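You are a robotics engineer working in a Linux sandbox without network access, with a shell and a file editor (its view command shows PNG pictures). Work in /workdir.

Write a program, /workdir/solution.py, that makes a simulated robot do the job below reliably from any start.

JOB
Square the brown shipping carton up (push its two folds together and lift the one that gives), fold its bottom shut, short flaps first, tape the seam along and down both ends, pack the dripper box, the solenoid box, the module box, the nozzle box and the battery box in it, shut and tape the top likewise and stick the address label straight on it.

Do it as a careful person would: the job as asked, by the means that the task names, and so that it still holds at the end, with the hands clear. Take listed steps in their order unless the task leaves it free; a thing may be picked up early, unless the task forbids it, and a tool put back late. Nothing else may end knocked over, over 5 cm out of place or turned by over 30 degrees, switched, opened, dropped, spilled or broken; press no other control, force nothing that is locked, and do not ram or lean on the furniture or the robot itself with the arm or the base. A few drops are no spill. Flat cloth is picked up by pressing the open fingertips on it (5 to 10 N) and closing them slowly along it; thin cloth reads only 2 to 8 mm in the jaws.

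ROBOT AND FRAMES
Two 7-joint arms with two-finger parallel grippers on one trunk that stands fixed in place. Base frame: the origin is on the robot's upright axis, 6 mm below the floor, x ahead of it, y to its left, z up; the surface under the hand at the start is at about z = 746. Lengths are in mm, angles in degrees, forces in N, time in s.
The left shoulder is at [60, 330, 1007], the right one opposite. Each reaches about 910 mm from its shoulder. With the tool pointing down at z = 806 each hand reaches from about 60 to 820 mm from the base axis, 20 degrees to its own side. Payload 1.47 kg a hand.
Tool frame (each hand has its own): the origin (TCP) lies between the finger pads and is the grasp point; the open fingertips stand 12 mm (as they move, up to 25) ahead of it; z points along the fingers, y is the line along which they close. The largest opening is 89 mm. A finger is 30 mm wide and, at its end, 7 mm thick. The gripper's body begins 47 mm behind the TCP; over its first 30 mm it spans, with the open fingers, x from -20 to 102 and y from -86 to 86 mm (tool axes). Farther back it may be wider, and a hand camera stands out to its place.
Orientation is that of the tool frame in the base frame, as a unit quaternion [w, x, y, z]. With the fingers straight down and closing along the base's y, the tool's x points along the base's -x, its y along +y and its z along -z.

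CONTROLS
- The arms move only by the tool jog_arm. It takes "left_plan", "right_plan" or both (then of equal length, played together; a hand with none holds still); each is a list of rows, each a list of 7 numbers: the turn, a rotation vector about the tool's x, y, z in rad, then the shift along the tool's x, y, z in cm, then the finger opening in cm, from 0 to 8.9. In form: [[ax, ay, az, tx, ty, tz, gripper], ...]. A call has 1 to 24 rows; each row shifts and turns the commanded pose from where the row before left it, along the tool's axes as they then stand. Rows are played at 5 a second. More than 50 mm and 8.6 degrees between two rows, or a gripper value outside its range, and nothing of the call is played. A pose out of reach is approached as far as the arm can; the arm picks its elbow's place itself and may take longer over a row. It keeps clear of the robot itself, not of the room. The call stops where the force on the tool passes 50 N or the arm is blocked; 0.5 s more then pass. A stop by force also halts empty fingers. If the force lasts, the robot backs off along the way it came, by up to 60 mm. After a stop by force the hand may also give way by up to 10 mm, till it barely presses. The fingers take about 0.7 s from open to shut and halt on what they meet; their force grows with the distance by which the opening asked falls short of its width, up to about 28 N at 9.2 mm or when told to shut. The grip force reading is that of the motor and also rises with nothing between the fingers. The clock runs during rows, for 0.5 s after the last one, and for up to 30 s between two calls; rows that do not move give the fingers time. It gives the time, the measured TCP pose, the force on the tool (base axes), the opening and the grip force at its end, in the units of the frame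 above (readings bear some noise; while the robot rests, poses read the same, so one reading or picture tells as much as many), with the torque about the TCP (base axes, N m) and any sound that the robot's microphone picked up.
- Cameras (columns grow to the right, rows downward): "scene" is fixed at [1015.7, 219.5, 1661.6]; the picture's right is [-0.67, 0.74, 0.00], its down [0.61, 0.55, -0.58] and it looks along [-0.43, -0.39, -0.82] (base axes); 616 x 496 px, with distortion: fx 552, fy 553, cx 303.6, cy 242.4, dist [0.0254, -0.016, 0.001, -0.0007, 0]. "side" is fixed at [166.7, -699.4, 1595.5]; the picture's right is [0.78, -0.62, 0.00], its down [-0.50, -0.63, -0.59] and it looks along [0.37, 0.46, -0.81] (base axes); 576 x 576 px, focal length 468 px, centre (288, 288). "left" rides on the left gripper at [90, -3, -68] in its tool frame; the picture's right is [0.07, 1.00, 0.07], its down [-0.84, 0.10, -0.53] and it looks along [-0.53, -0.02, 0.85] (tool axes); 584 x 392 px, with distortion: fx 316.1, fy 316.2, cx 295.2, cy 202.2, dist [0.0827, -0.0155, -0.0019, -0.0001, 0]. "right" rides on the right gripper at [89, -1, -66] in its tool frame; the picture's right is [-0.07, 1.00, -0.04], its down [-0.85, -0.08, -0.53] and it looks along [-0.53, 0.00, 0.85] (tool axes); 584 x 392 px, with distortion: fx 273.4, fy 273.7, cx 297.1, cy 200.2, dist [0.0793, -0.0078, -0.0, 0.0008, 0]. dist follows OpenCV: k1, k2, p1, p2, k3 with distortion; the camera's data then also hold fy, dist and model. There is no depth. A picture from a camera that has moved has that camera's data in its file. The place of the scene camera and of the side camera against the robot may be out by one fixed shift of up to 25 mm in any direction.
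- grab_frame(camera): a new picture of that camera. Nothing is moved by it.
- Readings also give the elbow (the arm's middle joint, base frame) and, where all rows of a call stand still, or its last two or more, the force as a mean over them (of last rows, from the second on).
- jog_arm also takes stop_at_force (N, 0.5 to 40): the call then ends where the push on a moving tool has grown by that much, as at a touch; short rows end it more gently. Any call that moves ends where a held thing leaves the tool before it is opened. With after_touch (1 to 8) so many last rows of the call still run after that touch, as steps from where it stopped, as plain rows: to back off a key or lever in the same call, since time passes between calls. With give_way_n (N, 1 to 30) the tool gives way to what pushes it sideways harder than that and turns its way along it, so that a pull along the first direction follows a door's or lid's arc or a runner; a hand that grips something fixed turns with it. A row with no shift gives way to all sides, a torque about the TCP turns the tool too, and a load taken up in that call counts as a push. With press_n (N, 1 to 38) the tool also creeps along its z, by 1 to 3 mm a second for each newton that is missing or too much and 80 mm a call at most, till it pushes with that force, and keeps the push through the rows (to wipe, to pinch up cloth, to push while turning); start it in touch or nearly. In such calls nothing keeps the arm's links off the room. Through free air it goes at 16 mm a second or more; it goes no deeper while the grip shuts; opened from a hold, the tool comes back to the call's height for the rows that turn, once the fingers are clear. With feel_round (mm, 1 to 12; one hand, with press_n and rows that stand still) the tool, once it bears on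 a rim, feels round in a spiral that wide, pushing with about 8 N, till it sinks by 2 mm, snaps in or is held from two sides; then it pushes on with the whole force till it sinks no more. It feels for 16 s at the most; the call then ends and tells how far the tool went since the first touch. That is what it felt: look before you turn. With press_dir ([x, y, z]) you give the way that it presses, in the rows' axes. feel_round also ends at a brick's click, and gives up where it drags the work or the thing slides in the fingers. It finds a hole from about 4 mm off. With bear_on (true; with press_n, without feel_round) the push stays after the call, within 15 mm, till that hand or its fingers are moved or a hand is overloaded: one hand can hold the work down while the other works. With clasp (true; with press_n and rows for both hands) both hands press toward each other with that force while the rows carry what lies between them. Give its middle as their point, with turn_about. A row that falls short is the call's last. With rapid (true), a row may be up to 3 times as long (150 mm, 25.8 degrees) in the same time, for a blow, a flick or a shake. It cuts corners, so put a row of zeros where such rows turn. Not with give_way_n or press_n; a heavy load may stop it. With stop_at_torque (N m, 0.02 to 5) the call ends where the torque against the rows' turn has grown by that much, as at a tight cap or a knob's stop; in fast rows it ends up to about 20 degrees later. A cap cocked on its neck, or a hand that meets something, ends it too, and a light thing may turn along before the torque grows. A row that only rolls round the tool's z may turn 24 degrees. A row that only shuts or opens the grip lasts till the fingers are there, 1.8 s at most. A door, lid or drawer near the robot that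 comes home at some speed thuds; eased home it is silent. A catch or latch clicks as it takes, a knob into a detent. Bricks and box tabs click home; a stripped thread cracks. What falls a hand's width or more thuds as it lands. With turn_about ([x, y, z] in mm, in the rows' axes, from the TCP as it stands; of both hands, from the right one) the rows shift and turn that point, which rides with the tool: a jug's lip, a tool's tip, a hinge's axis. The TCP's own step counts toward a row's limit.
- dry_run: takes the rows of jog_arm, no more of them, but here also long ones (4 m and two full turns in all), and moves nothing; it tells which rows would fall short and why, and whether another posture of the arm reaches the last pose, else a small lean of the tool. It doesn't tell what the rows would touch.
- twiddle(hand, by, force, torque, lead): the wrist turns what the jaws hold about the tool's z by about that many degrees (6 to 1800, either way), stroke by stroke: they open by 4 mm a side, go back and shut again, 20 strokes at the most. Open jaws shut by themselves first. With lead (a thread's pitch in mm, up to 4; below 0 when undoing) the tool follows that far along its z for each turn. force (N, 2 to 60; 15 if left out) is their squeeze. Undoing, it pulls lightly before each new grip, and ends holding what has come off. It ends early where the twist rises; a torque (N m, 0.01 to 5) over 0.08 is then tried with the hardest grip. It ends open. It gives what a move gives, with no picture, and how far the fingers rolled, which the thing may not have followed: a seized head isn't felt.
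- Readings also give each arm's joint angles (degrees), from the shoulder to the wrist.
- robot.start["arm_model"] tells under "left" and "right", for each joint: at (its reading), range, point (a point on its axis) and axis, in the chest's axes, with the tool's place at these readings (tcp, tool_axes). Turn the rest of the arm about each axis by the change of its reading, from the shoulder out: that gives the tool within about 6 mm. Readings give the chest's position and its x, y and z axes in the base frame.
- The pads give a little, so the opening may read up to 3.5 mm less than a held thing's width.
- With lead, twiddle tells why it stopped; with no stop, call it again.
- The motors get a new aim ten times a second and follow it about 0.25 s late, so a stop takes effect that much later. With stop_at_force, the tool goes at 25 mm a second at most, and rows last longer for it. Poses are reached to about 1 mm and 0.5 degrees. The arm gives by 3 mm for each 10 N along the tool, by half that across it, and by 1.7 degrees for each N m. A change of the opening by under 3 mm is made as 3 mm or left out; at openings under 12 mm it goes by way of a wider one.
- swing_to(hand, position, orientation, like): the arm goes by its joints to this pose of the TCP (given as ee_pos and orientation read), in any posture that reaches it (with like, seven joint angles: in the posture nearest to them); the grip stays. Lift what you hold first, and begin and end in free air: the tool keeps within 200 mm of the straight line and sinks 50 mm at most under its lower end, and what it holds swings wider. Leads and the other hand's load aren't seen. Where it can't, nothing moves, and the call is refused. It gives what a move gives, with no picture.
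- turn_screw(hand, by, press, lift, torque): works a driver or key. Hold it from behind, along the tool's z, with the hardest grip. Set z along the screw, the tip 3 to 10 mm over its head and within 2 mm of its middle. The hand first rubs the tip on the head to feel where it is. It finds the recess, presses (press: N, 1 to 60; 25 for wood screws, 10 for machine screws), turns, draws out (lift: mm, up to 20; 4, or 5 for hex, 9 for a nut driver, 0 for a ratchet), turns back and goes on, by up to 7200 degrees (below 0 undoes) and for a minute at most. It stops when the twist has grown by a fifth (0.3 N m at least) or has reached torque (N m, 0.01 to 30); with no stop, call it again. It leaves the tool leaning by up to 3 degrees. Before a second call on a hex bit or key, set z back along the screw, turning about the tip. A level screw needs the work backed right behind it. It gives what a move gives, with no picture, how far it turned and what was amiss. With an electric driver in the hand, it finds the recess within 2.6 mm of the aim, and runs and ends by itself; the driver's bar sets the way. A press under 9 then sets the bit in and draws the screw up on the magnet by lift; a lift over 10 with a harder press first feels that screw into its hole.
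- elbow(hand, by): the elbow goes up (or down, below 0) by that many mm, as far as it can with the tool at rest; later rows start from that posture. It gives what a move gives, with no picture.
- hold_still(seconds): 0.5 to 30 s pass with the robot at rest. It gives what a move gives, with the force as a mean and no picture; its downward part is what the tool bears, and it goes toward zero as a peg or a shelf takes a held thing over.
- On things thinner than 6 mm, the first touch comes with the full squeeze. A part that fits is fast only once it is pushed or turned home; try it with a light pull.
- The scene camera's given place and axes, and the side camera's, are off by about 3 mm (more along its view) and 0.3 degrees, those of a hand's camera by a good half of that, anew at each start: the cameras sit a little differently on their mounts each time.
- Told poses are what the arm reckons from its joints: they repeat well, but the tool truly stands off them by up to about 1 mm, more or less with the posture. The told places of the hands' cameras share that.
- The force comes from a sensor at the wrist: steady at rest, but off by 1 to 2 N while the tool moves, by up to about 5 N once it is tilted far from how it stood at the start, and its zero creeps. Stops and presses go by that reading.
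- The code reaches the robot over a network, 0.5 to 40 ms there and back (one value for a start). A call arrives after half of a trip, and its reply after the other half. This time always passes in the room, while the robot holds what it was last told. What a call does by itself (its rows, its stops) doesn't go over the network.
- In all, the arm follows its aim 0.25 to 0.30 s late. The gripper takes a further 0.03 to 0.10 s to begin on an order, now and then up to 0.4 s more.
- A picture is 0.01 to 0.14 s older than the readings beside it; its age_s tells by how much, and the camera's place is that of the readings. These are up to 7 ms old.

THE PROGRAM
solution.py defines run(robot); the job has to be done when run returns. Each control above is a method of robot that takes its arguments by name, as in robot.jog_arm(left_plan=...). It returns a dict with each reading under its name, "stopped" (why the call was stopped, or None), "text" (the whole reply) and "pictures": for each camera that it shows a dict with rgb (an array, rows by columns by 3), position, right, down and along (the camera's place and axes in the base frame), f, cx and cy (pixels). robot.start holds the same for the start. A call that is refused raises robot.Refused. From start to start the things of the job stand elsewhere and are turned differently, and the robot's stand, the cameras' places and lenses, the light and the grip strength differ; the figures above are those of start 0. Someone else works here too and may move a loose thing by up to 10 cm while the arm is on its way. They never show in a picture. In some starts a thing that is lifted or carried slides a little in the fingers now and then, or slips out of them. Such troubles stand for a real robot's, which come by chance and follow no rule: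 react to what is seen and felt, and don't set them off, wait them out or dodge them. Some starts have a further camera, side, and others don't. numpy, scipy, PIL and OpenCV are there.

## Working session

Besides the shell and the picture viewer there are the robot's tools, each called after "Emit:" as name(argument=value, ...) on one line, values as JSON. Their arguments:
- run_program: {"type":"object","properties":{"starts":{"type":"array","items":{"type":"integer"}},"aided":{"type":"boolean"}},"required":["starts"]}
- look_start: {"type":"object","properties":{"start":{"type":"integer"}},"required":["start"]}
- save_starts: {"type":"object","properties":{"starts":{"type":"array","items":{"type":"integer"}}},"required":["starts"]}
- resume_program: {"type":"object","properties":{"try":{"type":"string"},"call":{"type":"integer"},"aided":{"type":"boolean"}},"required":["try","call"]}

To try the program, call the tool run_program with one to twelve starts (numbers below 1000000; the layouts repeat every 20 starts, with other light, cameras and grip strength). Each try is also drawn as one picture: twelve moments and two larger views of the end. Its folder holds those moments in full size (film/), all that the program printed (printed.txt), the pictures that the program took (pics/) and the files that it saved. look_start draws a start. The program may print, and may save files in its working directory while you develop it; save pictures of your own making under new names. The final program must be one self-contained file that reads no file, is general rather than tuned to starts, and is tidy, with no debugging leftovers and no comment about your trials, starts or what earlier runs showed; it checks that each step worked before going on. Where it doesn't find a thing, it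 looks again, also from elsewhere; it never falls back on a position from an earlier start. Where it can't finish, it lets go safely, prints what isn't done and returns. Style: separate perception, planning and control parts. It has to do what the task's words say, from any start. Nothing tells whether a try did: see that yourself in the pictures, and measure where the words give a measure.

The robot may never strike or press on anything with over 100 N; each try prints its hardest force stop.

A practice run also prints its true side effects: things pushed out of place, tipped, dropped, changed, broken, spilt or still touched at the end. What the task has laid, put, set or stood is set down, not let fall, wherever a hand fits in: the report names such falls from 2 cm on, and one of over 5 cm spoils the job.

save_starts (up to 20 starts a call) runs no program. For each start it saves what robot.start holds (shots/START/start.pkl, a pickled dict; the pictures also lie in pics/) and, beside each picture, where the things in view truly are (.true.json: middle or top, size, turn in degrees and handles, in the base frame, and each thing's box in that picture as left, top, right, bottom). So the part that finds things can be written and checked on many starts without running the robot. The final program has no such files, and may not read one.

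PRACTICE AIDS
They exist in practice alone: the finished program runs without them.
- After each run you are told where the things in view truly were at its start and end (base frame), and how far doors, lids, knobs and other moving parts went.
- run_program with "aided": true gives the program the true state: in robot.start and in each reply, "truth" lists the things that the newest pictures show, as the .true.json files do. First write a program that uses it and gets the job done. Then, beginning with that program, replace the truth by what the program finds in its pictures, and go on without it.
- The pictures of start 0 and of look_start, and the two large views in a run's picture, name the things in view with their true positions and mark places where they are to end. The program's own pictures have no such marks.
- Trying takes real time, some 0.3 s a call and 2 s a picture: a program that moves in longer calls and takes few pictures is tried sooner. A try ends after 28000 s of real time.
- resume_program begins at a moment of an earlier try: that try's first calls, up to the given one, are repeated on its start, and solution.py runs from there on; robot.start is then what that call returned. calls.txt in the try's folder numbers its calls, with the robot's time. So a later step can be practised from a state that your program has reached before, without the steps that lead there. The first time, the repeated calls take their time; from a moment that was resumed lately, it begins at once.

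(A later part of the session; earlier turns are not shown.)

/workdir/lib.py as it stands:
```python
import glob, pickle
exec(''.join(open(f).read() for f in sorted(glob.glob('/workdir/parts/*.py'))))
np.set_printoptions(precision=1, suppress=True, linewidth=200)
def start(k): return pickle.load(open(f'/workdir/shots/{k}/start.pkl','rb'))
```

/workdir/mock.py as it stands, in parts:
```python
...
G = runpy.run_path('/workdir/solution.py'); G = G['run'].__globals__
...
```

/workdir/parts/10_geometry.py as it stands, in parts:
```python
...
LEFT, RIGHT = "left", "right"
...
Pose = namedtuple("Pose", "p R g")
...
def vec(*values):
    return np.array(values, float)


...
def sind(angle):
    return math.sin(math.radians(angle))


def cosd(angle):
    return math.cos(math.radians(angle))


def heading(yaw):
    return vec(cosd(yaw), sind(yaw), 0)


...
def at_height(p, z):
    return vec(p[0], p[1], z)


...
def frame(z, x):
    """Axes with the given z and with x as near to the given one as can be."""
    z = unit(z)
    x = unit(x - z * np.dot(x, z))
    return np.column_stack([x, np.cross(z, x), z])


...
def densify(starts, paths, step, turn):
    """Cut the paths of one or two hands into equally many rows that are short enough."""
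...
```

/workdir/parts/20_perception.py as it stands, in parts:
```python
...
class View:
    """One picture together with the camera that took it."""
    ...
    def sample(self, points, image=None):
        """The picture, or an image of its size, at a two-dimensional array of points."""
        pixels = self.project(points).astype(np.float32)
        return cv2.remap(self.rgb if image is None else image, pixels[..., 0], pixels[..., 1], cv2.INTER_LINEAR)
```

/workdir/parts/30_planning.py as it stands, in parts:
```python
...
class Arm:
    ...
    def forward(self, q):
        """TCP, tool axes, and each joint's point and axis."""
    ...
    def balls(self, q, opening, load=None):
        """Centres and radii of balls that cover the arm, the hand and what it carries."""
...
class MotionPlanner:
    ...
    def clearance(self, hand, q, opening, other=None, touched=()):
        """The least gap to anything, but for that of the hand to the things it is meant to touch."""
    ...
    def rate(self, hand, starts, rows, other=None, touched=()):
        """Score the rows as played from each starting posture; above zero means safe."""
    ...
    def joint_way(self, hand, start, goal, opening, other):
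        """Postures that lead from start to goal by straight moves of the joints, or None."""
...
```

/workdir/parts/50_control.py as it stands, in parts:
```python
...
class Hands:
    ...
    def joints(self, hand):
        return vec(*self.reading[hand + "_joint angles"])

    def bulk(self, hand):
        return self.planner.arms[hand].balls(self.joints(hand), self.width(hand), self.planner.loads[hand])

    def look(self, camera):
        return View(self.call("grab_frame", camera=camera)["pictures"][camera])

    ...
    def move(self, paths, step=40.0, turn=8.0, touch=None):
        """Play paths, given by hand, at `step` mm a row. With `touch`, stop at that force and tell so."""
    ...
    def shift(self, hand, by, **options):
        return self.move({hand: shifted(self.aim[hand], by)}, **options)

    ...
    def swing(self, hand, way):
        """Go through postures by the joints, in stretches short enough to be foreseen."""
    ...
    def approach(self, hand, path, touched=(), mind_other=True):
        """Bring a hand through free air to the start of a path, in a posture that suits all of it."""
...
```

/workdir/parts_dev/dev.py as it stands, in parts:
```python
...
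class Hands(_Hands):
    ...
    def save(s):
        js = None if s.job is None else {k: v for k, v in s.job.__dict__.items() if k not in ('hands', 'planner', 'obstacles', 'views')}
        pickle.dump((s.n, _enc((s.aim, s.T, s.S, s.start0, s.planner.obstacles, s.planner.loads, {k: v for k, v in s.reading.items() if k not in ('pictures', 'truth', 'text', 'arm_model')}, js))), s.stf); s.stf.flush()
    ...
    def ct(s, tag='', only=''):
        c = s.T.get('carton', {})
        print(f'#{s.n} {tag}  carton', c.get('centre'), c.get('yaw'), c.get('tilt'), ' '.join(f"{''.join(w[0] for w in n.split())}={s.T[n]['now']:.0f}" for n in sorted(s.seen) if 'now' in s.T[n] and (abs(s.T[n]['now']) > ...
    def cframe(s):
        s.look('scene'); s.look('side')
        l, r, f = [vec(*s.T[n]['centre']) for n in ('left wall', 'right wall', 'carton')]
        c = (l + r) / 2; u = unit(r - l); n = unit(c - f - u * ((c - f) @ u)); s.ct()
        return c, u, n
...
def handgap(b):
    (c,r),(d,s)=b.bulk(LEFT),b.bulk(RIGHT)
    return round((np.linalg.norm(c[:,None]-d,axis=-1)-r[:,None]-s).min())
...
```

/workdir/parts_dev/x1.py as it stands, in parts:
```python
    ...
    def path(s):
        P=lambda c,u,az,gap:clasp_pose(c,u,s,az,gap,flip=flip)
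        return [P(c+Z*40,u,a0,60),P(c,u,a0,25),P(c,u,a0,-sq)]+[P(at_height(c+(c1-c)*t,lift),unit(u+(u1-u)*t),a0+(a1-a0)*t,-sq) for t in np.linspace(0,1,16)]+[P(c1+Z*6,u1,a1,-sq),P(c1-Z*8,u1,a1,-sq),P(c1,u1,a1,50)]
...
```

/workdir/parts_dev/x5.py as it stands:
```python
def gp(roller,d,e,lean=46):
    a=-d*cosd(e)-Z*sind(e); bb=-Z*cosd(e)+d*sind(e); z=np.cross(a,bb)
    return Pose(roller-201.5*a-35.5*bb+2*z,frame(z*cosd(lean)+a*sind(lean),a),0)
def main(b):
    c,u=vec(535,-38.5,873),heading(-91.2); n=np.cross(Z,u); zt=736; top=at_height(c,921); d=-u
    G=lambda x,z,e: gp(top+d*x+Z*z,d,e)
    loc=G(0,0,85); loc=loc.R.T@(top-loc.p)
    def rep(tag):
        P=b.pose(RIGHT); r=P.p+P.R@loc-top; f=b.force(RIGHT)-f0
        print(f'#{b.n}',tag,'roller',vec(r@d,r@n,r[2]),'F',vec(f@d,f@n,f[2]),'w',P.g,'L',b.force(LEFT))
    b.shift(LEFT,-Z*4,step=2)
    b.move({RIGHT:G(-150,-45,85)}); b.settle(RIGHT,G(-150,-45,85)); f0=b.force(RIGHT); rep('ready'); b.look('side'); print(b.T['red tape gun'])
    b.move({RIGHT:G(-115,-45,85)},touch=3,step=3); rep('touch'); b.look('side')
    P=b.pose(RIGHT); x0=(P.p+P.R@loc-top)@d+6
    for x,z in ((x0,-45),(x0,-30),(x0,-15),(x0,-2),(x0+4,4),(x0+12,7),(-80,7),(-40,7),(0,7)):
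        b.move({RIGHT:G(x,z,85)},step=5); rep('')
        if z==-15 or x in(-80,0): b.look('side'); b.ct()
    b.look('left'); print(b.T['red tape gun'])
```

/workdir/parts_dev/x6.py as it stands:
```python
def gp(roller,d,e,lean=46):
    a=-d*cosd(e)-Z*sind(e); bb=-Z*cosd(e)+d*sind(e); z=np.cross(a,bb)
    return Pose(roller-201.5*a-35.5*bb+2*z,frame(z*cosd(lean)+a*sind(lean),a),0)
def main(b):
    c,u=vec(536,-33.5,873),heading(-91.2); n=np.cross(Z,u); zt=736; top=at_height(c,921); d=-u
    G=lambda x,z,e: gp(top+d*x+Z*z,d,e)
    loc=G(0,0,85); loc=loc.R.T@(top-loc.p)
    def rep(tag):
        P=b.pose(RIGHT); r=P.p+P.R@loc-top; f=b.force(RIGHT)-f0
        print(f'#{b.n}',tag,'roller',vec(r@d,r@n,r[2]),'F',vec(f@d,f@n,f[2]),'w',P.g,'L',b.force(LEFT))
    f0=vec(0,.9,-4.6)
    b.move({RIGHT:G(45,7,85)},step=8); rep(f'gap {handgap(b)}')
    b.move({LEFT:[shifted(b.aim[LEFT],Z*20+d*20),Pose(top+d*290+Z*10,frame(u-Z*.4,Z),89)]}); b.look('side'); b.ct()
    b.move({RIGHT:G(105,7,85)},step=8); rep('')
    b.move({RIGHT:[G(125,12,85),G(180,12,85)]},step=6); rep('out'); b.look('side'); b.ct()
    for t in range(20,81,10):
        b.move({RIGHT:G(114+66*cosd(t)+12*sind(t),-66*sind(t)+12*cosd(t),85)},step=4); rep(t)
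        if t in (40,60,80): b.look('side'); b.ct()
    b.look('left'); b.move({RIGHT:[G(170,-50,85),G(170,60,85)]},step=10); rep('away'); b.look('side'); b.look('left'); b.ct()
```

View /workdir/v/a.png

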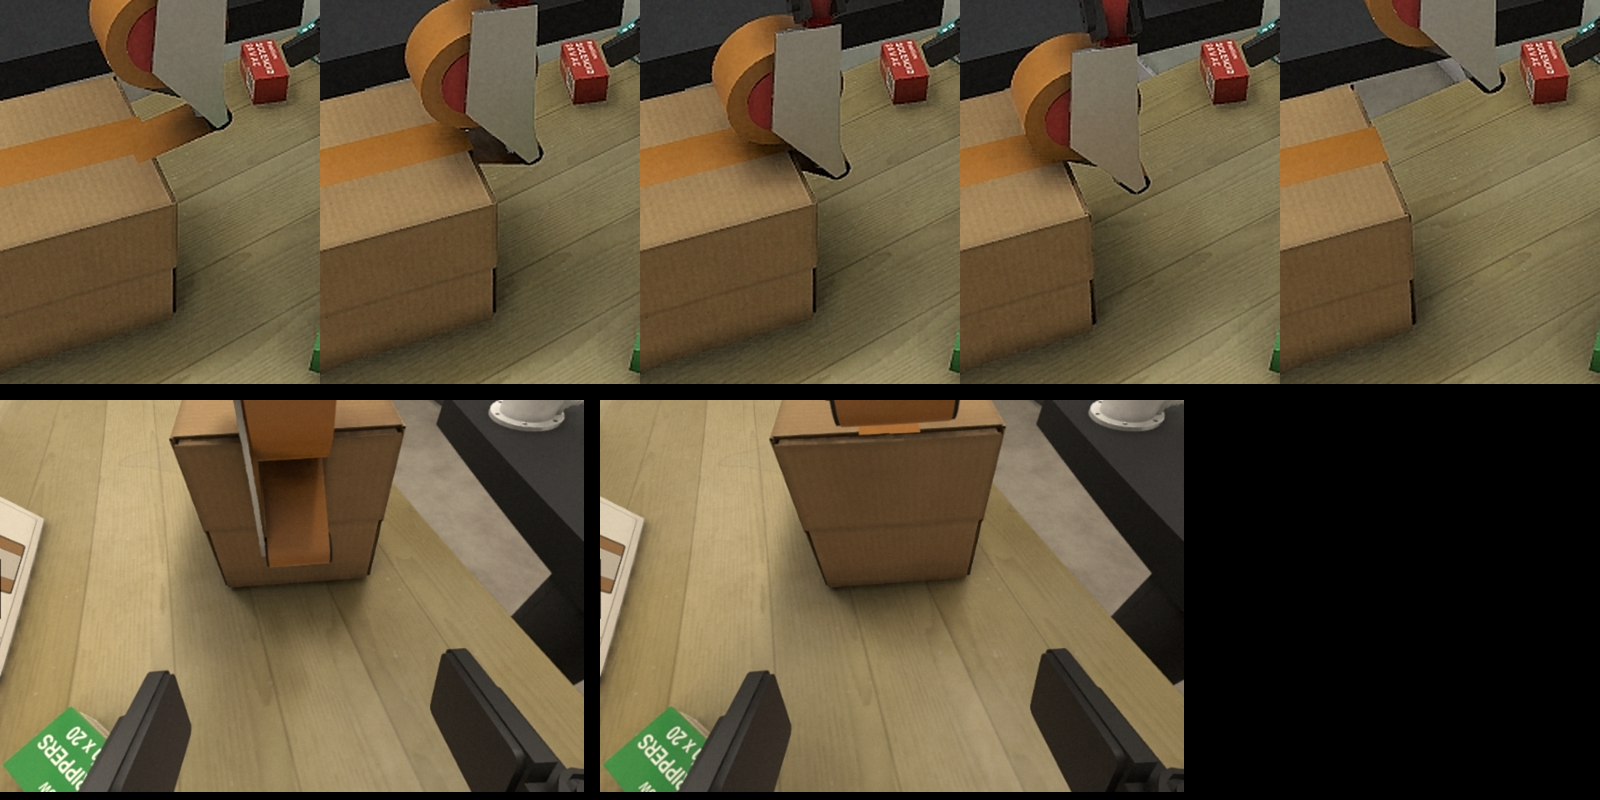

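```bash
cd /workdir
cat >> lib.py <<'E'
from PIL import Image
def pic(run,n,cam): 
    x=pickle.load(open(glob.glob(f'/workdir/runs/{run:03d}_*/p{n:04d}_{cam}.pkl')[0],'rb')); return View(x[0]),x[1],x[2]
def ortho(v,O,a,b,ra,rb,res=.25,grid=20):
    A=np.arange(*ra,res); B=np.arange(*rb,res)
    im=v.sample(O+A[None,:,None]*a+B[:,None,None]*b).copy()
    if grid:
        o=im.copy()
        for x in range(math.ceil(ra[0]/grid)*grid,int(ra[1]),grid): k=int((x-ra[0])/res); cv2.line(o,(k,0),(k,len(B)),(0,255,255),1); cv2.putText(im,str(x),(k+2,12),0,.4,(255,255,0)); cv2.putText(o,str(x),(k+2,12),0,.4,(255,255,0))
        for x in range(math.ceil(rb[0]/grid)*grid,int(rb[1]),grid): k=int((x-rb[0])/res); cv2.line(o,(0,k),(len(A),k),(0,255,255),1); cv2.putText(im,str(x),(2,k-2),0,.4,(255,255,0)); cv2.putText(o,str(x),(2,k-2),0,.4,(255,255,0))
        im=(im*.7+o*.3).astype(np.uint8)
    return im
def show(ims,cols=3,name='a'):
    h=max(i.shape[0] for i in ims); w=max(i.shape[1] for i in ims); cols=min(cols,len(ims)); rows=-(-len(ims)//cols); W=np.zeros((h*rows,w*cols,3),np.uint8)
    for k,i in enumerate(ims): W[k//cols*h:k//cols*h+i.shape[0],k%cols*w:k%cols*w+i.shape[1]]=i if i.ndim==3 else i[...,None]
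    Image.fromarray(W).save(f'/workdir/v/{name}.png')
E
cat > /tmp/g.py <<'E'
import sys; sys.path.insert(0,'/workdir')
from lib import *
v,P,T=pic(24,166,'side'); d=-heading(-91.2); e=85.8
a=-d*cosd(e)-Z*sind(e); b=-Z*cosd(e)+d*sind(e); z=np.cross(a,b)
show([ortho(v,vec(535,-78,1078)+z*29,a,b,(-60,180),(-80,80))])
E
python3 /tmp/g.py
```

```text
(no output)
```

View /workdir/v/a.png

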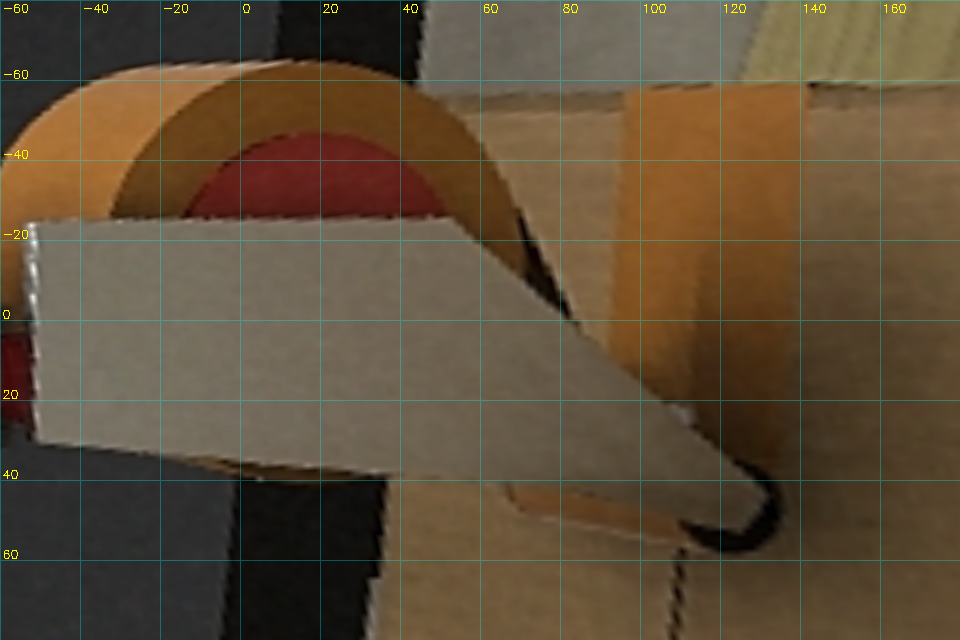

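```bash
cd /workdir
python3 - <<'E'
s=open('/workdir/parts_dev/x5.py').read()
s=s[:s.index("    b.shift(LEFT,-Z*4")].replace("vec(535,-38.5,873)","vec(536,-33.5,873)")+'''    f0=vec(0,.9,-4.6)
    b.move({RIGHT:G(30,7,85)},step=8); rep(f'gap {handgap(b)}')
    b.shift(LEFT,Z*30+d*120)
    W=[G(95,8,42),G(110,8,42),G(118,5,42),G(122,-2,42),G(119,-20,42),G(113,-55,42),G(125,-55,60),G(145,-55,80),G(170,-40,85)]
    P=b.planner; A=P.arms[RIGHT]; sc,tr=P.rate(RIGHT,b.joints(RIGHT)[None],densify(b.aim,{RIGHT:W},30,7)[RIGHT],None,['carton']); print('score',sc)
    cc,rr=A.balls(tr[0],22,P.loads[RIGHT]); swept=(cc.reshape(-1,3),np.tile(rr,len(cc)))
    q0=b.joints(LEFT); Q=q0+np.random.default_rng(0).normal(0,35,(1500,7)); L=P.arms[LEFT]; Q=np.clip(Q,L.limits[:,0]+10,L.limits[:,1]-10); Q=Q[Q[:,3]>45]
    Q=Q[np.argsort(np.abs(Q-q0).sum(1))]
    for q in Q:
        if P.clearance(LEFT,q,56,swept)>45:
            way=P.joint_way(LEFT,q0,q,56,b.bulk(RIGHT))
            if way: print(q,L.forward(q)[0]); b.swing(LEFT,way); break
    for i,w in enumerate(W):
        b.move({RIGHT:w},step=5 if i else 8,turn=3); rep(i)
        if i in (0,3,5,7): b.look('side'); b.ct()
    b.move({RIGHT:[G(170,60,85),G(-200,60,85)]}); b.look('side'); b.look('scene')
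    b.approach(LEFT,Pose(top+d*200+Z*10,frame(u-Z*.5,Z),56)); b.look('left')
'''
open('/workdir/parts_dev/x6.py','w').write(s)
E
./b x6 024_start36 167 && python3 mock.py | cut -c1-170 | tail -22 | grep -v carton
```

```text
#168 gap 15 roller [33.4  1.6 11.2] F [-0.9  0.   4.6] w 0.0 L [0. 0. 0.]
score [-1000.]
[-71.3   6.6  45.7 125.1  43.   74.3 -99.6] [482.8 362.7 936.4]
#172 {'right hand out of reach': 1}
Traceback (most recent call last):
  File "/workdir/solution.py", line 563, in run
    try: main(b)
         ~~~~^^^
  File "/workdir/solution.py", line 614, in main
    b.move({RIGHT:w},step=5 if i else 8,turn=3); rep(i)
    ~~~~~~^^^^^^^^^^^^^^^^^^^^^^^^^^^^^^^^^^^^^
  File "/workdir/solution.py", line 416, in move
    raise (Slipped if "left the tool" in trouble else Failed)(trouble)
<run_path>.Failed: right hand out of reach

#172 end, real 0s cpu 1s
```

```bash
cd /workdir && python3 - <<'E'
s=open('/workdir/parts_dev/x6.py').read()
s=s.replace('''    b.move({RIGHT:G(30,7,85)},step=8); rep(f'gap {handgap(b)}')
    b.shift(LEFT,Z*30+d*120)
''','''    b.move({RIGHT:G(-150,60,85)})
    b.move({LEFT:Pose(top+d*110-Z*60,frame(u-Z*.4,Z),89)}); b.move({LEFT:Pose(top-d*0-Z*60,frame(u-Z*.4,Z),89)},step=10)
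    b.shift(LEFT,Z*60+d*150)
    c,u,n=b.cframe(); top=at_height(c,921); d=-u; print(c,u)
    b.approach(RIGHT,[G(30,40,60),G(95,8,42),G(125,-55,42)],['carton'],False); b.move({RIGHT:G(30,8,60)},step=4); rep('down')
''')
open('/workdir/parts_dev/x6.py','w').write(s)
E
./b x6 025_start36 187 && python3 mock.py | cut -c1-170 | tail -22 | grep -v carton | head -5
```

```text
[534.5 -57.5 873. ] [-0. -1.  0.]
now [  18.3  -24.5    2.5  122.9  -25.6   43.8 -146.8] 48.12553406301032
why -1000 [  64.  105. -175.   78.  105.  120.  171.] self 80 {} slack 0 J 3 jump 8 bend 64 lost 3 / 9
why -1000 [  10.   67.  113.   80. -128.  134. -128.] self 88 {'mast': (13, 5, 2)} slack 12 J 4 jump 33 bend 9 lost 5 / 9
why -1000 [  37.   18.   24.   79.  -59.   86. -125.] self 128 {} slack 23 J 4 jump 19 bend 20 lost 5 / 9
```

Emit:
resume_program(try="025_start36", call=187, aided=true)

```text
start 36: the program ran to its end; ended at 377 s after 29 calls; force stops 0; side effects: pk gun is still touched; picture: runs/026_start36/film.png
truly, at the start (base frame, mm): brown shipping carton middle [498.0, 73.0, 738.0], turned -96.0 degrees; dripper box middle [722.0, 221.0, 756.0], turned -41.0 degrees; brown shipping carton inside top [459.0, 77.0, 830.0], turned -96.0 degrees; solenoid box middle [326.0, 317.0, 758.0], turned -10.0 degrees; module box middle [300.0, 423.0, 753.0], turned 23.0 degrees; nozzle box middle [335.0, 224.0, 751.0], turned 76.0 degrees; battery box middle [548.0, 241.0, 747.0], turned 17.0 degrees; address label middle [627.0, 381.0, 811.0], turned -47.0 degrees; brown shipping carton back wall middle [480.0, -106.0, 748.0], turned to 178.0 degrees (shut 90.0, open 0.0); brown shipping carton left wall middle [500.0, 93.0, 745.0], turned to 2.0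 degrees (shut 90.0, open 0.0); brown shipping carton back bottom flap middle [389.0, -96.0, 748.0], turned to 0.0 degrees (shut 90.0, open 0.0); brown shipping carton left bottom flap middle [413.0, 102.0, 745.0], turned to 0.0 degrees (shut 90.0, open 0.0); brown shipping carton front bottom flap middle [408.0, 83.0, 738.0], turned to 0.0 degrees (shut 90.0, open 0.0); brown shipping carton right wall middle [478.0, -126.0, 741.0], turned to 2.0 degrees (shut 90.0, open 0.0); brown shipping carton right bottom flap middle [391.0, -117.0, 741.0], turned to -0.0 degrees (shut 90.0, open 0.0); brown shipping carton back top flap middle [571.0, -115.0, 748.0], turned to 0.0 degrees (shut 90.0, open 0.0)
truly, at the end (base frame, mm): brown shipping carton middle [438.0, -163.0, 873.0], turned -92.0 degrees; dripper box middle [722.0, 221.0, 756.0], turned -41.0 degrees; brown shipping carton inside top [530.0, -165.0, 912.0], turned -92.0 degrees; solenoid box middle [326.0, 317.0, 758.0], turned -10.0 degrees; module box middle [300.0, 423.0, 753.0], turned 23.0 degrees; nozzle box middle [429.0, 390.0, 751.0], turned 0.0 degrees; battery box middle [449.0, 470.0, 747.0], turned 0.0 degrees; address label middle [627.0, 381.0, 811.0], turned -47.0 degrees; red tape gun middle [530.0, -344.0, 1128.0], turned -93.0 degrees; brown shipping carton left wall middle [533.0, -54.0, 873.0], turned to 89.7 degrees (shut 90.0, open 0.0); brown shipping carton left bottom flap middle [532.0, -100.0, 915.0], turned to 89.7 degrees (shut 90.0, open 0.0); brown shipping carton left top flap middle [533.0, -54.0, 785.0], turned to 0.0 degrees (shut 90.0, open 0.0); brown shipping carton front bottom flap middle [484.0, -164.0, 919.0], turned to 89.4 degrees (shut 90.0, open 0.0); brown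 shipping carton back bottom flap middle [576.0, -167.0, 919.0], turned to 89.3 degrees (shut 90.0, open 0.0); brown shipping carton right bottom flap middle [528.0, -232.0, 915.0], turned to 89.7 degrees (shut 90.0, open 0.0); brown shipping carton back wall middle [622.0, -169.0, 873.0], turned to 90.3 degrees (shut 90.0, open 0.0)
truly, parts that move: brown shipping carton back wall turns from 90 (shut) to 0 (open) degrees: 178 at the start, 90.3 to 178 on the way, 90.3 at the end; brown shipping carton left wall turns from 90 (shut) to 0 (open) degrees: 2 at the start, 2 to 89.7 on the way, 89.7 at the end; brown shipping carton back bottom flap turns from 90 (shut) to 0 (open) degrees: 0 at the start, 0 to 89.3 on the way, 89.3 at the end; brown shipping carton left bottom flap turns from 90 (shut) to 0 (open) degrees: 0 at the start, 0 to 89.7 on the way, 89.7 at the end; brown shipping carton front bottom flap turns from 90 (shut) to 0 (open) degrees: 0 at the start, 0 to 89.4 on the way, 89.4 at the end; brown shipping carton right wall turns from 90 (shut) to 0 (open) degrees: 2 at the start, 2 to 89.7 on the way, 89.7 at the end; brown shipping carton right bottom flap turns from 90 (shut) to 0 (open) degrees: -0 at the start, -0 to 89.7 on the way, 89.7 at the end; brown shipping carton back top flap turns from 90 (shut) to 0 (open) degrees: 0 at the start, 0 to 1.4 on the way, 1.3 at the end
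#193   carton [438.0, -162.0, 873.0] -92.0 90 bbf=89 fbf=89 lbf=90 lw=90 rbf=90
[ 532.5 -101.5  873. ] [-0. -1.  0.]
#196 {'heard': 'rip'}
#196 down roller [29.2 -0.  10. ] F [ 0.3 -0.1  4.1] w 22.1 L [0.9 0.9 0.2]
score [8.1]
[ -69.6   21.9   49.3  128.4   56.1   67.8 -114. ] [509.1 296.  905.4]
#198 {'heard': 'rip'}
#198 0 roller [95.3  1.   8.2] F [-0.2 -0.4  1.3] w 22.1 L [1.2 0.9 0.6]
#199   carton [438.0, -163.0, 873.0] -92.0 90 bbf=89 fbf=89 lbf=90 lw=90
#200 1 roller [109.8  -0.4   7.3] F [-0.1 -0.4  0.8] w 22.1 L [1.3 1.  0.5]
#201 2 roller [117.7   0.3   3.9] F [-0.  -0.3  0.6] w 22.1 L [1.2 0.9 0.5]
#202 3 roller [121.6   0.2  -3.3] F [-0.  -0.6  0.4] w 22.1 L [1.3 1.  0.5]
#203   carton [438.0, -163.0, 873.0] -92.0 90 bbf=89 fbf=89 lbf=90 lw=90
#204 4 roller [117.8   0.4 -21.1] F [-0.2 -0.6  0.6] w 22.1 L [1.3 0.9 0.6]
#205 5 roller [112.5   0.8 -55.8] F [-0.  -0.3  0.7] w 22.1 L [1.3 0.8 0.6]
#206   carton [438.0, -163.0, 873.0] -92.0 90 bbf=89 fbf=89 lbf=90 lw=90
#207 6 roller [122.7  -0.2 -55.7] F [-0.  -0.5  0.6] w 22.1 L [1.5 0.9 0.2]
#208 {'heard': 'snap'}
#208 7 roller [142.7  -0.6 -56.2] F [0.5 0.1 0.6] w 22.1 L [1.5 0.8 0.4]
#209   carton [438.0, -163.0, 873.0] -92.0 90 bbf=89 fbf=89 lbf=90 lw=90
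#210 8 roller [167.3  -0.4 -41.1] F [0.  0.3 0.7] w 22.1 L [1.4 0.7 0.4]
#216 end, real 45s cpu 1s
```

```bash
cd /workdir && python3 - <<'E'
s=open('/workdir/parts_dev/x6.py').read()
i=s.index("    b.move({RIGHT:G(-150,60,85)})"); j=s.index("    b.approach(RIGHT,[G(30,40")
s=s[:i]+"    c,u=vec(530,-165.5,873),heading(-91.7); n=np.cross(Z,u); top=at_height(c,921); d=-u\n"+s[j:]
open('/workdir/parts_dev/x6.py','w').write(s)
E
./b x6 026_start36 193 && python3 mock.py | cut -c1-170 | tail -22 | grep -v carton | tail -3
```

```text
<run_path>.Failed: the left arm finds no clear way to [536.  34. 931.]

#212 end, real 0s cpu 1s
```

Emit:
resume_program(try="026_start36", call=193, aided=true)

```text
start 36: the program ran to its end; ended at 376 s after 19 calls; force stops 0; side effects: pk gun is still touched; picture: runs/027_start36/film.png
truly, at the start (base frame, mm): brown shipping carton middle [498.0, 73.0, 738.0], turned -96.0 degrees; dripper box middle [722.0, 221.0, 756.0], turned -41.0 degrees; brown shipping carton inside top [459.0, 77.0, 830.0], turned -96.0 degrees; solenoid box middle [326.0, 317.0, 758.0], turned -10.0 degrees; module box middle [300.0, 423.0, 753.0], turned 23.0 degrees; nozzle box middle [335.0, 224.0, 751.0], turned 76.0 degrees; battery box middle [548.0, 241.0, 747.0], turned 17.0 degrees; address label middle [627.0, 381.0, 811.0], turned -47.0 degrees; brown shipping carton back wall middle [480.0, -106.0, 748.0], turned to 178.0 degrees (shut 90.0, open 0.0); brown shipping carton left wall middle [500.0, 93.0, 745.0], turned to 2.0 degrees (shut 90.0, open 0.0); brown shipping carton back bottom flap middle [389.0, -96.0, 748.0], turned to 0.0 degrees (shut 90.0, open 0.0); brown shipping carton left bottom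 flap middle [413.0, 102.0, 745.0], turned to 0.0 degrees (shut 90.0, open 0.0); brown shipping carton front bottom flap middle [408.0, 83.0, 738.0], turned to 0.0 degrees (shut 90.0, open 0.0); brown shipping carton right wall middle [478.0, -126.0, 741.0], turned to 2.0 degrees (shut 90.0, open 0.0); brown shipping carton right bottom flap middle [391.0, -117.0, 741.0], turned to -0.0 degrees (shut 90.0, open 0.0); brown shipping carton back top flap middle [571.0, -115.0, 748.0], turned to 0.0 degrees (shut 90.0, open 0.0)
truly, at the end (base frame, mm): brown shipping carton middle [399.0, -239.0, 872.0], turned -94.0 degrees; dripper box middle [722.0, 221.0, 756.0], turned -41.0 degrees; brown shipping carton inside top [491.0, -246.0, 912.0], turned -94.0 degrees; solenoid box middle [326.0, 317.0, 758.0], turned -10.0 degrees; module box middle [300.0, 423.0, 753.0], turned 23.0 degrees; nozzle box middle [429.0, 390.0, 751.0], turned 0.0 degrees; battery box middle [449.0, 470.0, 747.0], turned 0.0 degrees; address label middle [627.0, 381.0, 811.0], turned -47.0 degrees; red tape gun middle [518.0, -406.0, 1135.0], turned -143.0 degrees; label feeder middle [646.0, 399.0, 774.0], turned -47.0 degrees; brown shipping carton right bottom flap middle [486.0, -313.0, 914.0], turned to 89.7 degrees (shut 90.0, open 0.0); brown shipping carton back bottom flap middle [537.0, -250.0, 919.0], turned to 89.3 degrees (shut 90.0, open 0.0); brown shipping carton front bottom flap middle [445.0, -243.0, 919.0], turned to 89.3 degrees (shut 90.0, open 0.0); brown shipping carton right wall middle [483.0, -358.0, 872.0], turned to 89.6 degrees (shut 90.0, open 0.0); brown shipping carton left bottom flap middle [495.0, -181.0, 914.0], turned to 89.7 degrees (shut 90.0, open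 0.0); brown shipping carton back wall middle [582.0, -254.0, 873.0], turned to 90.4 degrees (shut 90.0, open 0.0)
truly, parts that move: brown shipping carton back wall turns from 90 (shut) to 0 (open) degrees: 178 at the start, 90.3 to 178 on the way, 90.4 at the end; brown shipping carton left wall turns from 90 (shut) to 0 (open) degrees: 2 at the start, 2 to 89.7 on the way, 89.6 at the end; brown shipping carton back bottom flap turns from 90 (shut) to 0 (open) degrees: 0 at the start, 0 to 89.3 on the way, 89.3 at the end; brown shipping carton left bottom flap turns from 90 (shut) to 0 (open) degrees: 0 at the start, 0 to 89.7 on the way, 89.7 at the end; brown shipping carton front bottom flap turns from 90 (shut) to 0 (open) degrees: 0 at the start, 0 to 89.4 on the way, 89.3 at the end; brown shipping carton right wall turns from 90 (shut) to 0 (open) degrees: 2 at the start, 2 to 89.6 on the way, 89.6 at the end; brown shipping carton right bottom flap turns from 90 (shut) to 0 (open) degrees: -0 at the start, -0 to 89.7 on the way, 89.7 at the end; brown shipping carton back top flap turns from 90 (shut) to 0 (open) degrees: 0 at the start, 0 to 1.4 on the way, 1.3 at the end
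 10.2] F [0.1 0.2 3.9] w 22.1 L [1.2 1.2 0.6]
score [36.8]
[ -69.6   21.9   49.3  128.4   56.1   67.8 -114. ] [509.1 296.  905.4]
#197 {'heard': 'rip, rip'}
#197 0 roller [93.2 -0.9  8.6] F [-0.2 -1.1  5.3] w 22.1 L [1.1 1.  0.7]
#198   carton [438.0, -162.0, 873.0] -92.0 90 bbf=89 fbf=89 lbf=90 lw=90
#199 {'heard': 'rip'}
#199 1 roller [108.4  -1.    8.9] F [-0.9 -0.8  5.2] w 22.1 L [1.1 0.9 0.7]
#200 2 roller [120.9  -0.    0.3] F [ 0.3 -0.6  0.3] w 22.1 L [1.  1.1 0.6]
#201 3 roller [124.3  -0.5  -4.9] F [ 0.3 -0.7  0.9] w 22.1 L [1.  1.1 0.6]
#202   carton [438.0, -165.0, 873.0] -92.0 90 bbf=89 fbf=89 lbf=90 lw=90
#203 {'heard': 'rip'}
#203 4 roller [119.5  -0.6 -12.2] F [ 4.9 -0.  12.4] w 22.1 L [1.  1.1 0.7]
#204 5 roller [109.9   3.3 -37.3] F [ 7.8  0.3 20. ] w 29.7 L [1.2 1.1 0.7]
#205   carton [438.0, -203.0, 873.0] -90.0 90 bbf=89 fbf=89 lbf=90 lw=90
#206 6 roller [121.9   4.5 -33.5] F [ 7.1  0.5 27.6] w 33.6 L [1.  0.9 0.8]
#207 {'heard': 'rip'}
#207 7 roller [146.6   6.6 -30.9] F [ 5.2  3.5 30.7] w 38.4 L [1.  1.1 0.5]
#208   carton [409.0, -212.0, 869.0] -90.0 90 bbf=89 fbf=89 lbf=90 lw=90 rbf=90
#209 {'heard': 'snap'}
#209 8 roller [165.8   0.  -47.1] F [-1.4  2.  -1. ] w 22.1 L [1.1 1.7 0.2]
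now [ -68.1   21.3   47.9  128.3   56.7   68.3 -114.2] 74.84425032012612
why -9 [ 125. -116.  -79.  118.  -72.   58.  -38.] self 128 {'carton': (-9, 0, 21), 'other': 359} slack 0 J 2 jump 0 bend 118 lost 0 / 1
why -9 [ -31.   67.   69.   82. -175.  -47.   93.] self 9 {'carton': (-9, 0, 19), 'other': 359} slack 0 J 5 jump 0 bend 82 lost 0 / 1
why -9 [  71.  116. -106.  124. -175.  142.  -80.] self 68 {'carton': (-9, 0, 21), 'other': 359} slack 0 J 5 jump 0 bend 124 lost 0 / 1
why -9 [ 125. -116.  -79.  118.  -72.   58.  -38.] self 128 {'carton': (-9, 0, 21), 'other': 359} slack 0 J 2 jump 0 bend 118 lost 0 / 1
Traceback (most recent call last):
  File "solution.py", line 563, in run
    try: main(b)
         ~~~~^^^
  File "solution.py", line 617, in main
    b.approach(LEFT,Pose(top+d*200+Z*10,frame(u-Z*.5,Z),56)); b.look('left')
    ~~~~~~~~~~^^^^^^^^^^^^^^^^^^^^^^^^^^^^^^^^^^^^^^^^^^^^^^
  File "solution.py", line 583, in _approach
    try: return _ap(s,hand,path,touched,mind_other)
                ~~~^^^^^^^^^^^^^^^^^^^^^^^^^^^^^^^^
  File "solution.py", line 477, in approach
    raise Failed(f"the {hand} arm finds no clear way to {np.round(path[0].p)}")
<run_path>.Failed: the left arm finds no clear way to [536.  34. 931.]

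#212 end, real 39s cpu 1s
```

```bash
cd /workdir && cat > /tmp/g.py <<'E'
import sys; sys.path.insert(0,'/workdir')
from lib import *
ims=[]
u=heading(-91.7); n=np.cross(Z,u)
for k in (198,202,205,208,211):
    v,P,T=pic(27,k,'side'); ims.append(ortho(v,vec(530,-165.5,921)+n*29+vec(0,-5,20),-u,-Z,(20,220),(-100,120),.4))
    print([ (t['centre'],t['tilt'],t.get('handles')) for t in T if 'gun' in t['name'] or t['name'].endswith('carton')])
ims.append(pic(27,212,'scene')[0].rgb[:,50:550])
show(ims)
E
python3 /tmp/g.py
```

```text
[([438.0, -162.0, 873.0], 90, None), ([534.0, 0.0, 1064.0], 90, [[537.0, 82.0, 1112.0]])]
[([438.0, -165.0, 873.0], 90, None), ([536.0, 27.0, 1052.0], 90, [[539.0, 108.0, 1103.0]])]
[([438.0, -203.0, 873.0], 90, None), ([534.0, 19.0, 1026.0], 88, [[537.0, 109.0, 1058.0]])]
[([409.0, -212.0, 869.0], 90, None), ([532.0, -57.0, 1061.0], 75, [[542.0, 7.0, 1131.0]])]
[([399.0, -239.0, 872.0], 90, None), ([518.0, -406.0, 1135.0], 84, [[528.0, -381.0, 1226.0]])]
```

View /workdir/v/a.png

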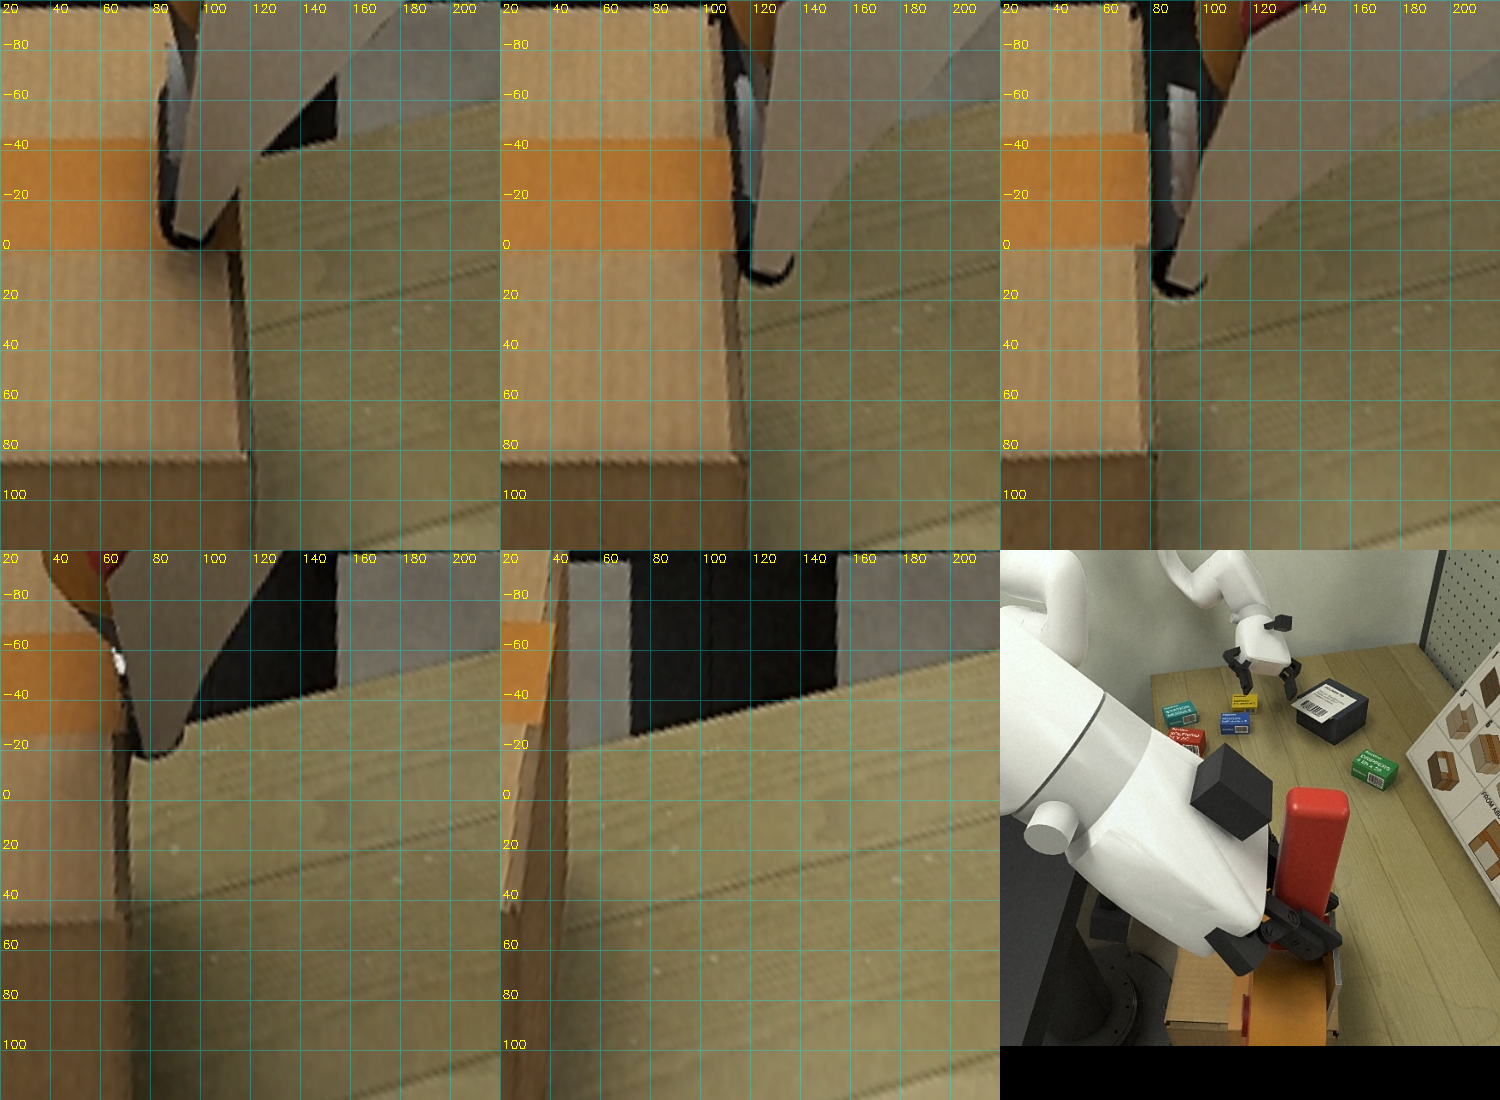

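```bash
cd /workdir
python3 - <<'E'
s=open('/workdir/parts_dev/x6.py').read()
i=s.index("    b.approach(RIGHT,[G(30,40")
s=s[:i]+'''    del b.planner.obstacles['carton']
    W=[G(118,8,42),G(127,2,42),G(133,-8,42),G(133,-18,42),G(125,-20,42),G(122,-40,42),G(119,-58,42),G(130,-58,55),G(140,-58,70),G(150,-58,80),G(170,-40,85)]
    for i,w in enumerate(W):
        b.move({RIGHT:w},step=4,turn=3,touch=8); rep(i)
        if i in (3,4,6): b.look('side'); b.ct()
    b.move({RIGHT:[G(170,60,85),G(-200,60,85)]}); b.look('side'); b.ct()
    b.approach(LEFT,Pose(top+d*160-Z*20,frame(u-Z*.4,Z),89)); b.look('left')
'''
open('/workdir/parts_dev/x6.py','w').write(s)
E
./b x6 027_start36 199 && python3 mock.py | cut -c1-170 | tail -22 | grep -v carton | tail -3
```

```text
#212 9 roller [139.8  -0.9 -54.4] F [-0.9  0.   4.6] w 0.0 L [0. 0. 0.]
#213 10 roller [160.   -0.7 -36.6] F [-0.9  0.   4.6] w 0.0 L [0. 0. 0.]
#217 end, real 0s cpu 1s
```

Emit:
resume_program(try="027_start36", call=199, aided=true)

```text
start 36: the program ran to its end; ended at 383 s after 18 calls; force stops 0; side effects: pk gun is still touched; picture: runs/028_start36/film.png
truly, at the start (base frame, mm): brown shipping carton middle [498.0, 73.0, 738.0], turned -96.0 degrees; dripper box middle [722.0, 221.0, 756.0], turned -41.0 degrees; brown shipping carton inside top [459.0, 77.0, 830.0], turned -96.0 degrees; solenoid box middle [326.0, 317.0, 758.0], turned -10.0 degrees; module box middle [300.0, 423.0, 753.0], turned 23.0 degrees; nozzle box middle [335.0, 224.0, 751.0], turned 76.0 degrees; battery box middle [548.0, 241.0, 747.0], turned 17.0 degrees; address label middle [627.0, 381.0, 811.0], turned -47.0 degrees; brown shipping carton back wall middle [480.0, -106.0, 748.0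], turned to 178.0 degrees (shut 90.0, open 0.0); brown shipping carton left wall middle [500.0, 93.0, 745.0], turned to 2.0 degrees (shut 90.0, open 0.0); brown shipping carton back bottom flap middle [389.0, -96.0, 748.0], turned to 0.0 degrees (shut 90.0, open 0.0); brown shipping carton left bottom flap middle [413.0, 102.0, 745.0], turned to 0.0 degrees (shut 90.0, open 0.0); brown shipping carton front bottom flap middle [408.0, 83.0, 738.0], turned to 0.0 degrees (shut 90.0, open 0.0); brown shipping carton right wall middle [478.0, -126.0, 741.0], turned to 2.0 degrees (shut 90.0, open 0.0); brown shipping carton right bottom flap middle [391.0, -117.0, 741.0], turned to -0.0 degrees (shut 90.0, open 0.0); brown shipping carton back top flap middle [571.0, -115.0, 748.0], turned to 0.0 degrees (shut 90.0, open 0.0)
truly, at the end (base frame, mm): brown shipping carton middle [436.0, -181.0, 873.0], turned -92.0 degrees; dripper box middle [722.0, 221.0, 756.0], turned -41.0 degrees; brown shipping carton inside top [528.0, -184.0, 912.0], turned -92.0 degrees; solenoid box middle [326.0, 317.0, 758.0], turned -10.0 degrees; module box middle [300.0, 423.0, 753.0], turned 23.0 degrees; nozzle box middle [429.0, 390.0, 751.0], turned 0.0 degrees; battery box middle [449.0, 470.0, 747.0], turned 0.0 degrees; address label middle [627.0, 381.0, 811.0], turned -47.0 degrees; brown shipping carton left wall middle [532.0, -72.0, 873.0], turned to 89.7 degrees (shut 90.0, open 0.0); red tape gun middle [523.0, -406.0, 1129.0], turned -95.0 degrees; brown shipping carton left bottom flap middle [530.0, -118.0, 915.0], turned to 89.7 degrees (shut 90.0, open 0.0); brown shipping carton left top flap middle [532.0, -72.0, 785.0], turned to 0.0 degrees (shut 90.0, open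 0.0); brown shipping carton front bottom flap middle [482.0, -182.0, 919.0], turned to 89.3 degrees (shut 90.0, open 0.0); brown shipping carton back bottom flap middle [574.0, -186.0, 919.0], turned to 89.3 degrees (shut 90.0, open 0.0); brown shipping carton back wall middle [620.0, -187.0, 873.0], turned to 90.3 degrees (shut 90.0, open 0.0); brown shipping carton back top flap middle [619.0, -187.0, 781.0], turned to 0.7 degrees (shut 90.0, open 0.0)
truly, parts that move: brown shipping carton back wall turns from 90 (shut) to 0 (open) degrees: 178 at the start, 90.3 to 178 on the way, 90.3 at the end; brown shipping carton left wall turns from 90 (shut) to 0 (open) degrees: 2 at the start, 2 to 89.7 on the way, 89.7 at the end; brown shipping carton back bottom flap turns from 90 (shut) to 0 (open) degrees: 0 at the start, 0 to 89.3 on the way, 89.3 at the end; brown shipping carton left bottom flap turns from 90 (shut) to 0 (open) degrees: 0 at the start, 0 to 89.7 on the way, 89.7 at the end; brown shipping carton front bottom flap turns from 90 (shut) to 0 (open) degrees: 0 at the start, 0 to 89.4 on the way, 89.3 at the end; brown shipping carton right wall turns from 90 (shut) to 0 (open) degrees: 2 at the start, 2 to 89.7 on the way, 89.7 at the end; brown shipping carton right bottom flap turns from 90 (shut) to 0 (open) degrees: -0 at the start, -0 to 89.7 on the way, 89.7 at the end; brown shipping carton back top flap turns from 90 (shut) to 0 (open) degrees: 0 at the start, 0 to 0.7 on the way, 0.7 at the end
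#200 0 roller [112.   -0.4   8.2] F [-0.  -0.6  2.4] w 22.1 L [1.  1.1 0.6]
#201 1 roller [121.8  -0.2   1.7] F [-0.  -0.7  0.5] w 22.1 L [1.1 1.  0.5]
#202 2 roller [126.7  -0.3  -6.6] F [ 0.1 -0.5  0.4] w 22.1 L [1.1 1.  0.6]
#203 {'heard': 'rip'}
#203 3 roller [125.   -0.6 -11.1] F [ 2.8 -0.8  6.5] w 22.1 L [1.  1.1 0.8]
#204   carton [438.0, -164.0, 873.0] -92.0 90 bbf=89 fbf=89 lbf=90 lw=90
#205 4 roller [114.8  -0.7 -11.9] F [ 3.  -0.4  8.4] w 22.1 L [1.2 1.1 0.7]
#206   carton [437.0, -175.0, 873.0] -92.0 90 bbf=89 fbf=89 lbf=90 lw=90
#207 5 roller [112.4   0.  -14.3] F [ 0.4 -0.3  0.4] w 22.1 L [1.2 1.  0.6]
#208 6 roller [118.1  -0.3 -56.6] F [ 0.5 -0.5  0.9] w 22.1 L [1.2 1.  0.7]
#209   carton [436.0, -181.0, 873.0] -92.0 90 bbf=89 fbf=89 lbf=90 lw=90
#210 7 roller [130.    0.2 -57.8] F [ 0.1 -0.3  0.3] w 22.1 L [1.3 1.  0.6]
#211 8 roller [139.9   0.5 -57.2] F [-0.6 -0.2  0.5] w 22.1 L [1.1 0.9 0.5]
#212 9 roller [149.8  -0.7 -58. ] F [-0.2  0.5  0.8] w 22.1 L [1.  1.1 0.4]
#213 10 roller [168.5  -1.  -39.6] F [-0.3  0.3  0.8] w 22.1 L [1.  1.1 0.2]
#214 {'heard': 'snap'}
#215   carton [436.0, -181.0, 873.0] -92.0 90 bbf=89 fbf=89 lbf=90 lw=90 rbf=90 rw=90
#217 end, real 31s cpu 1s
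```

```bash
cd /workdir && ./m 2 1 . 2
```

```text
(no output)
```

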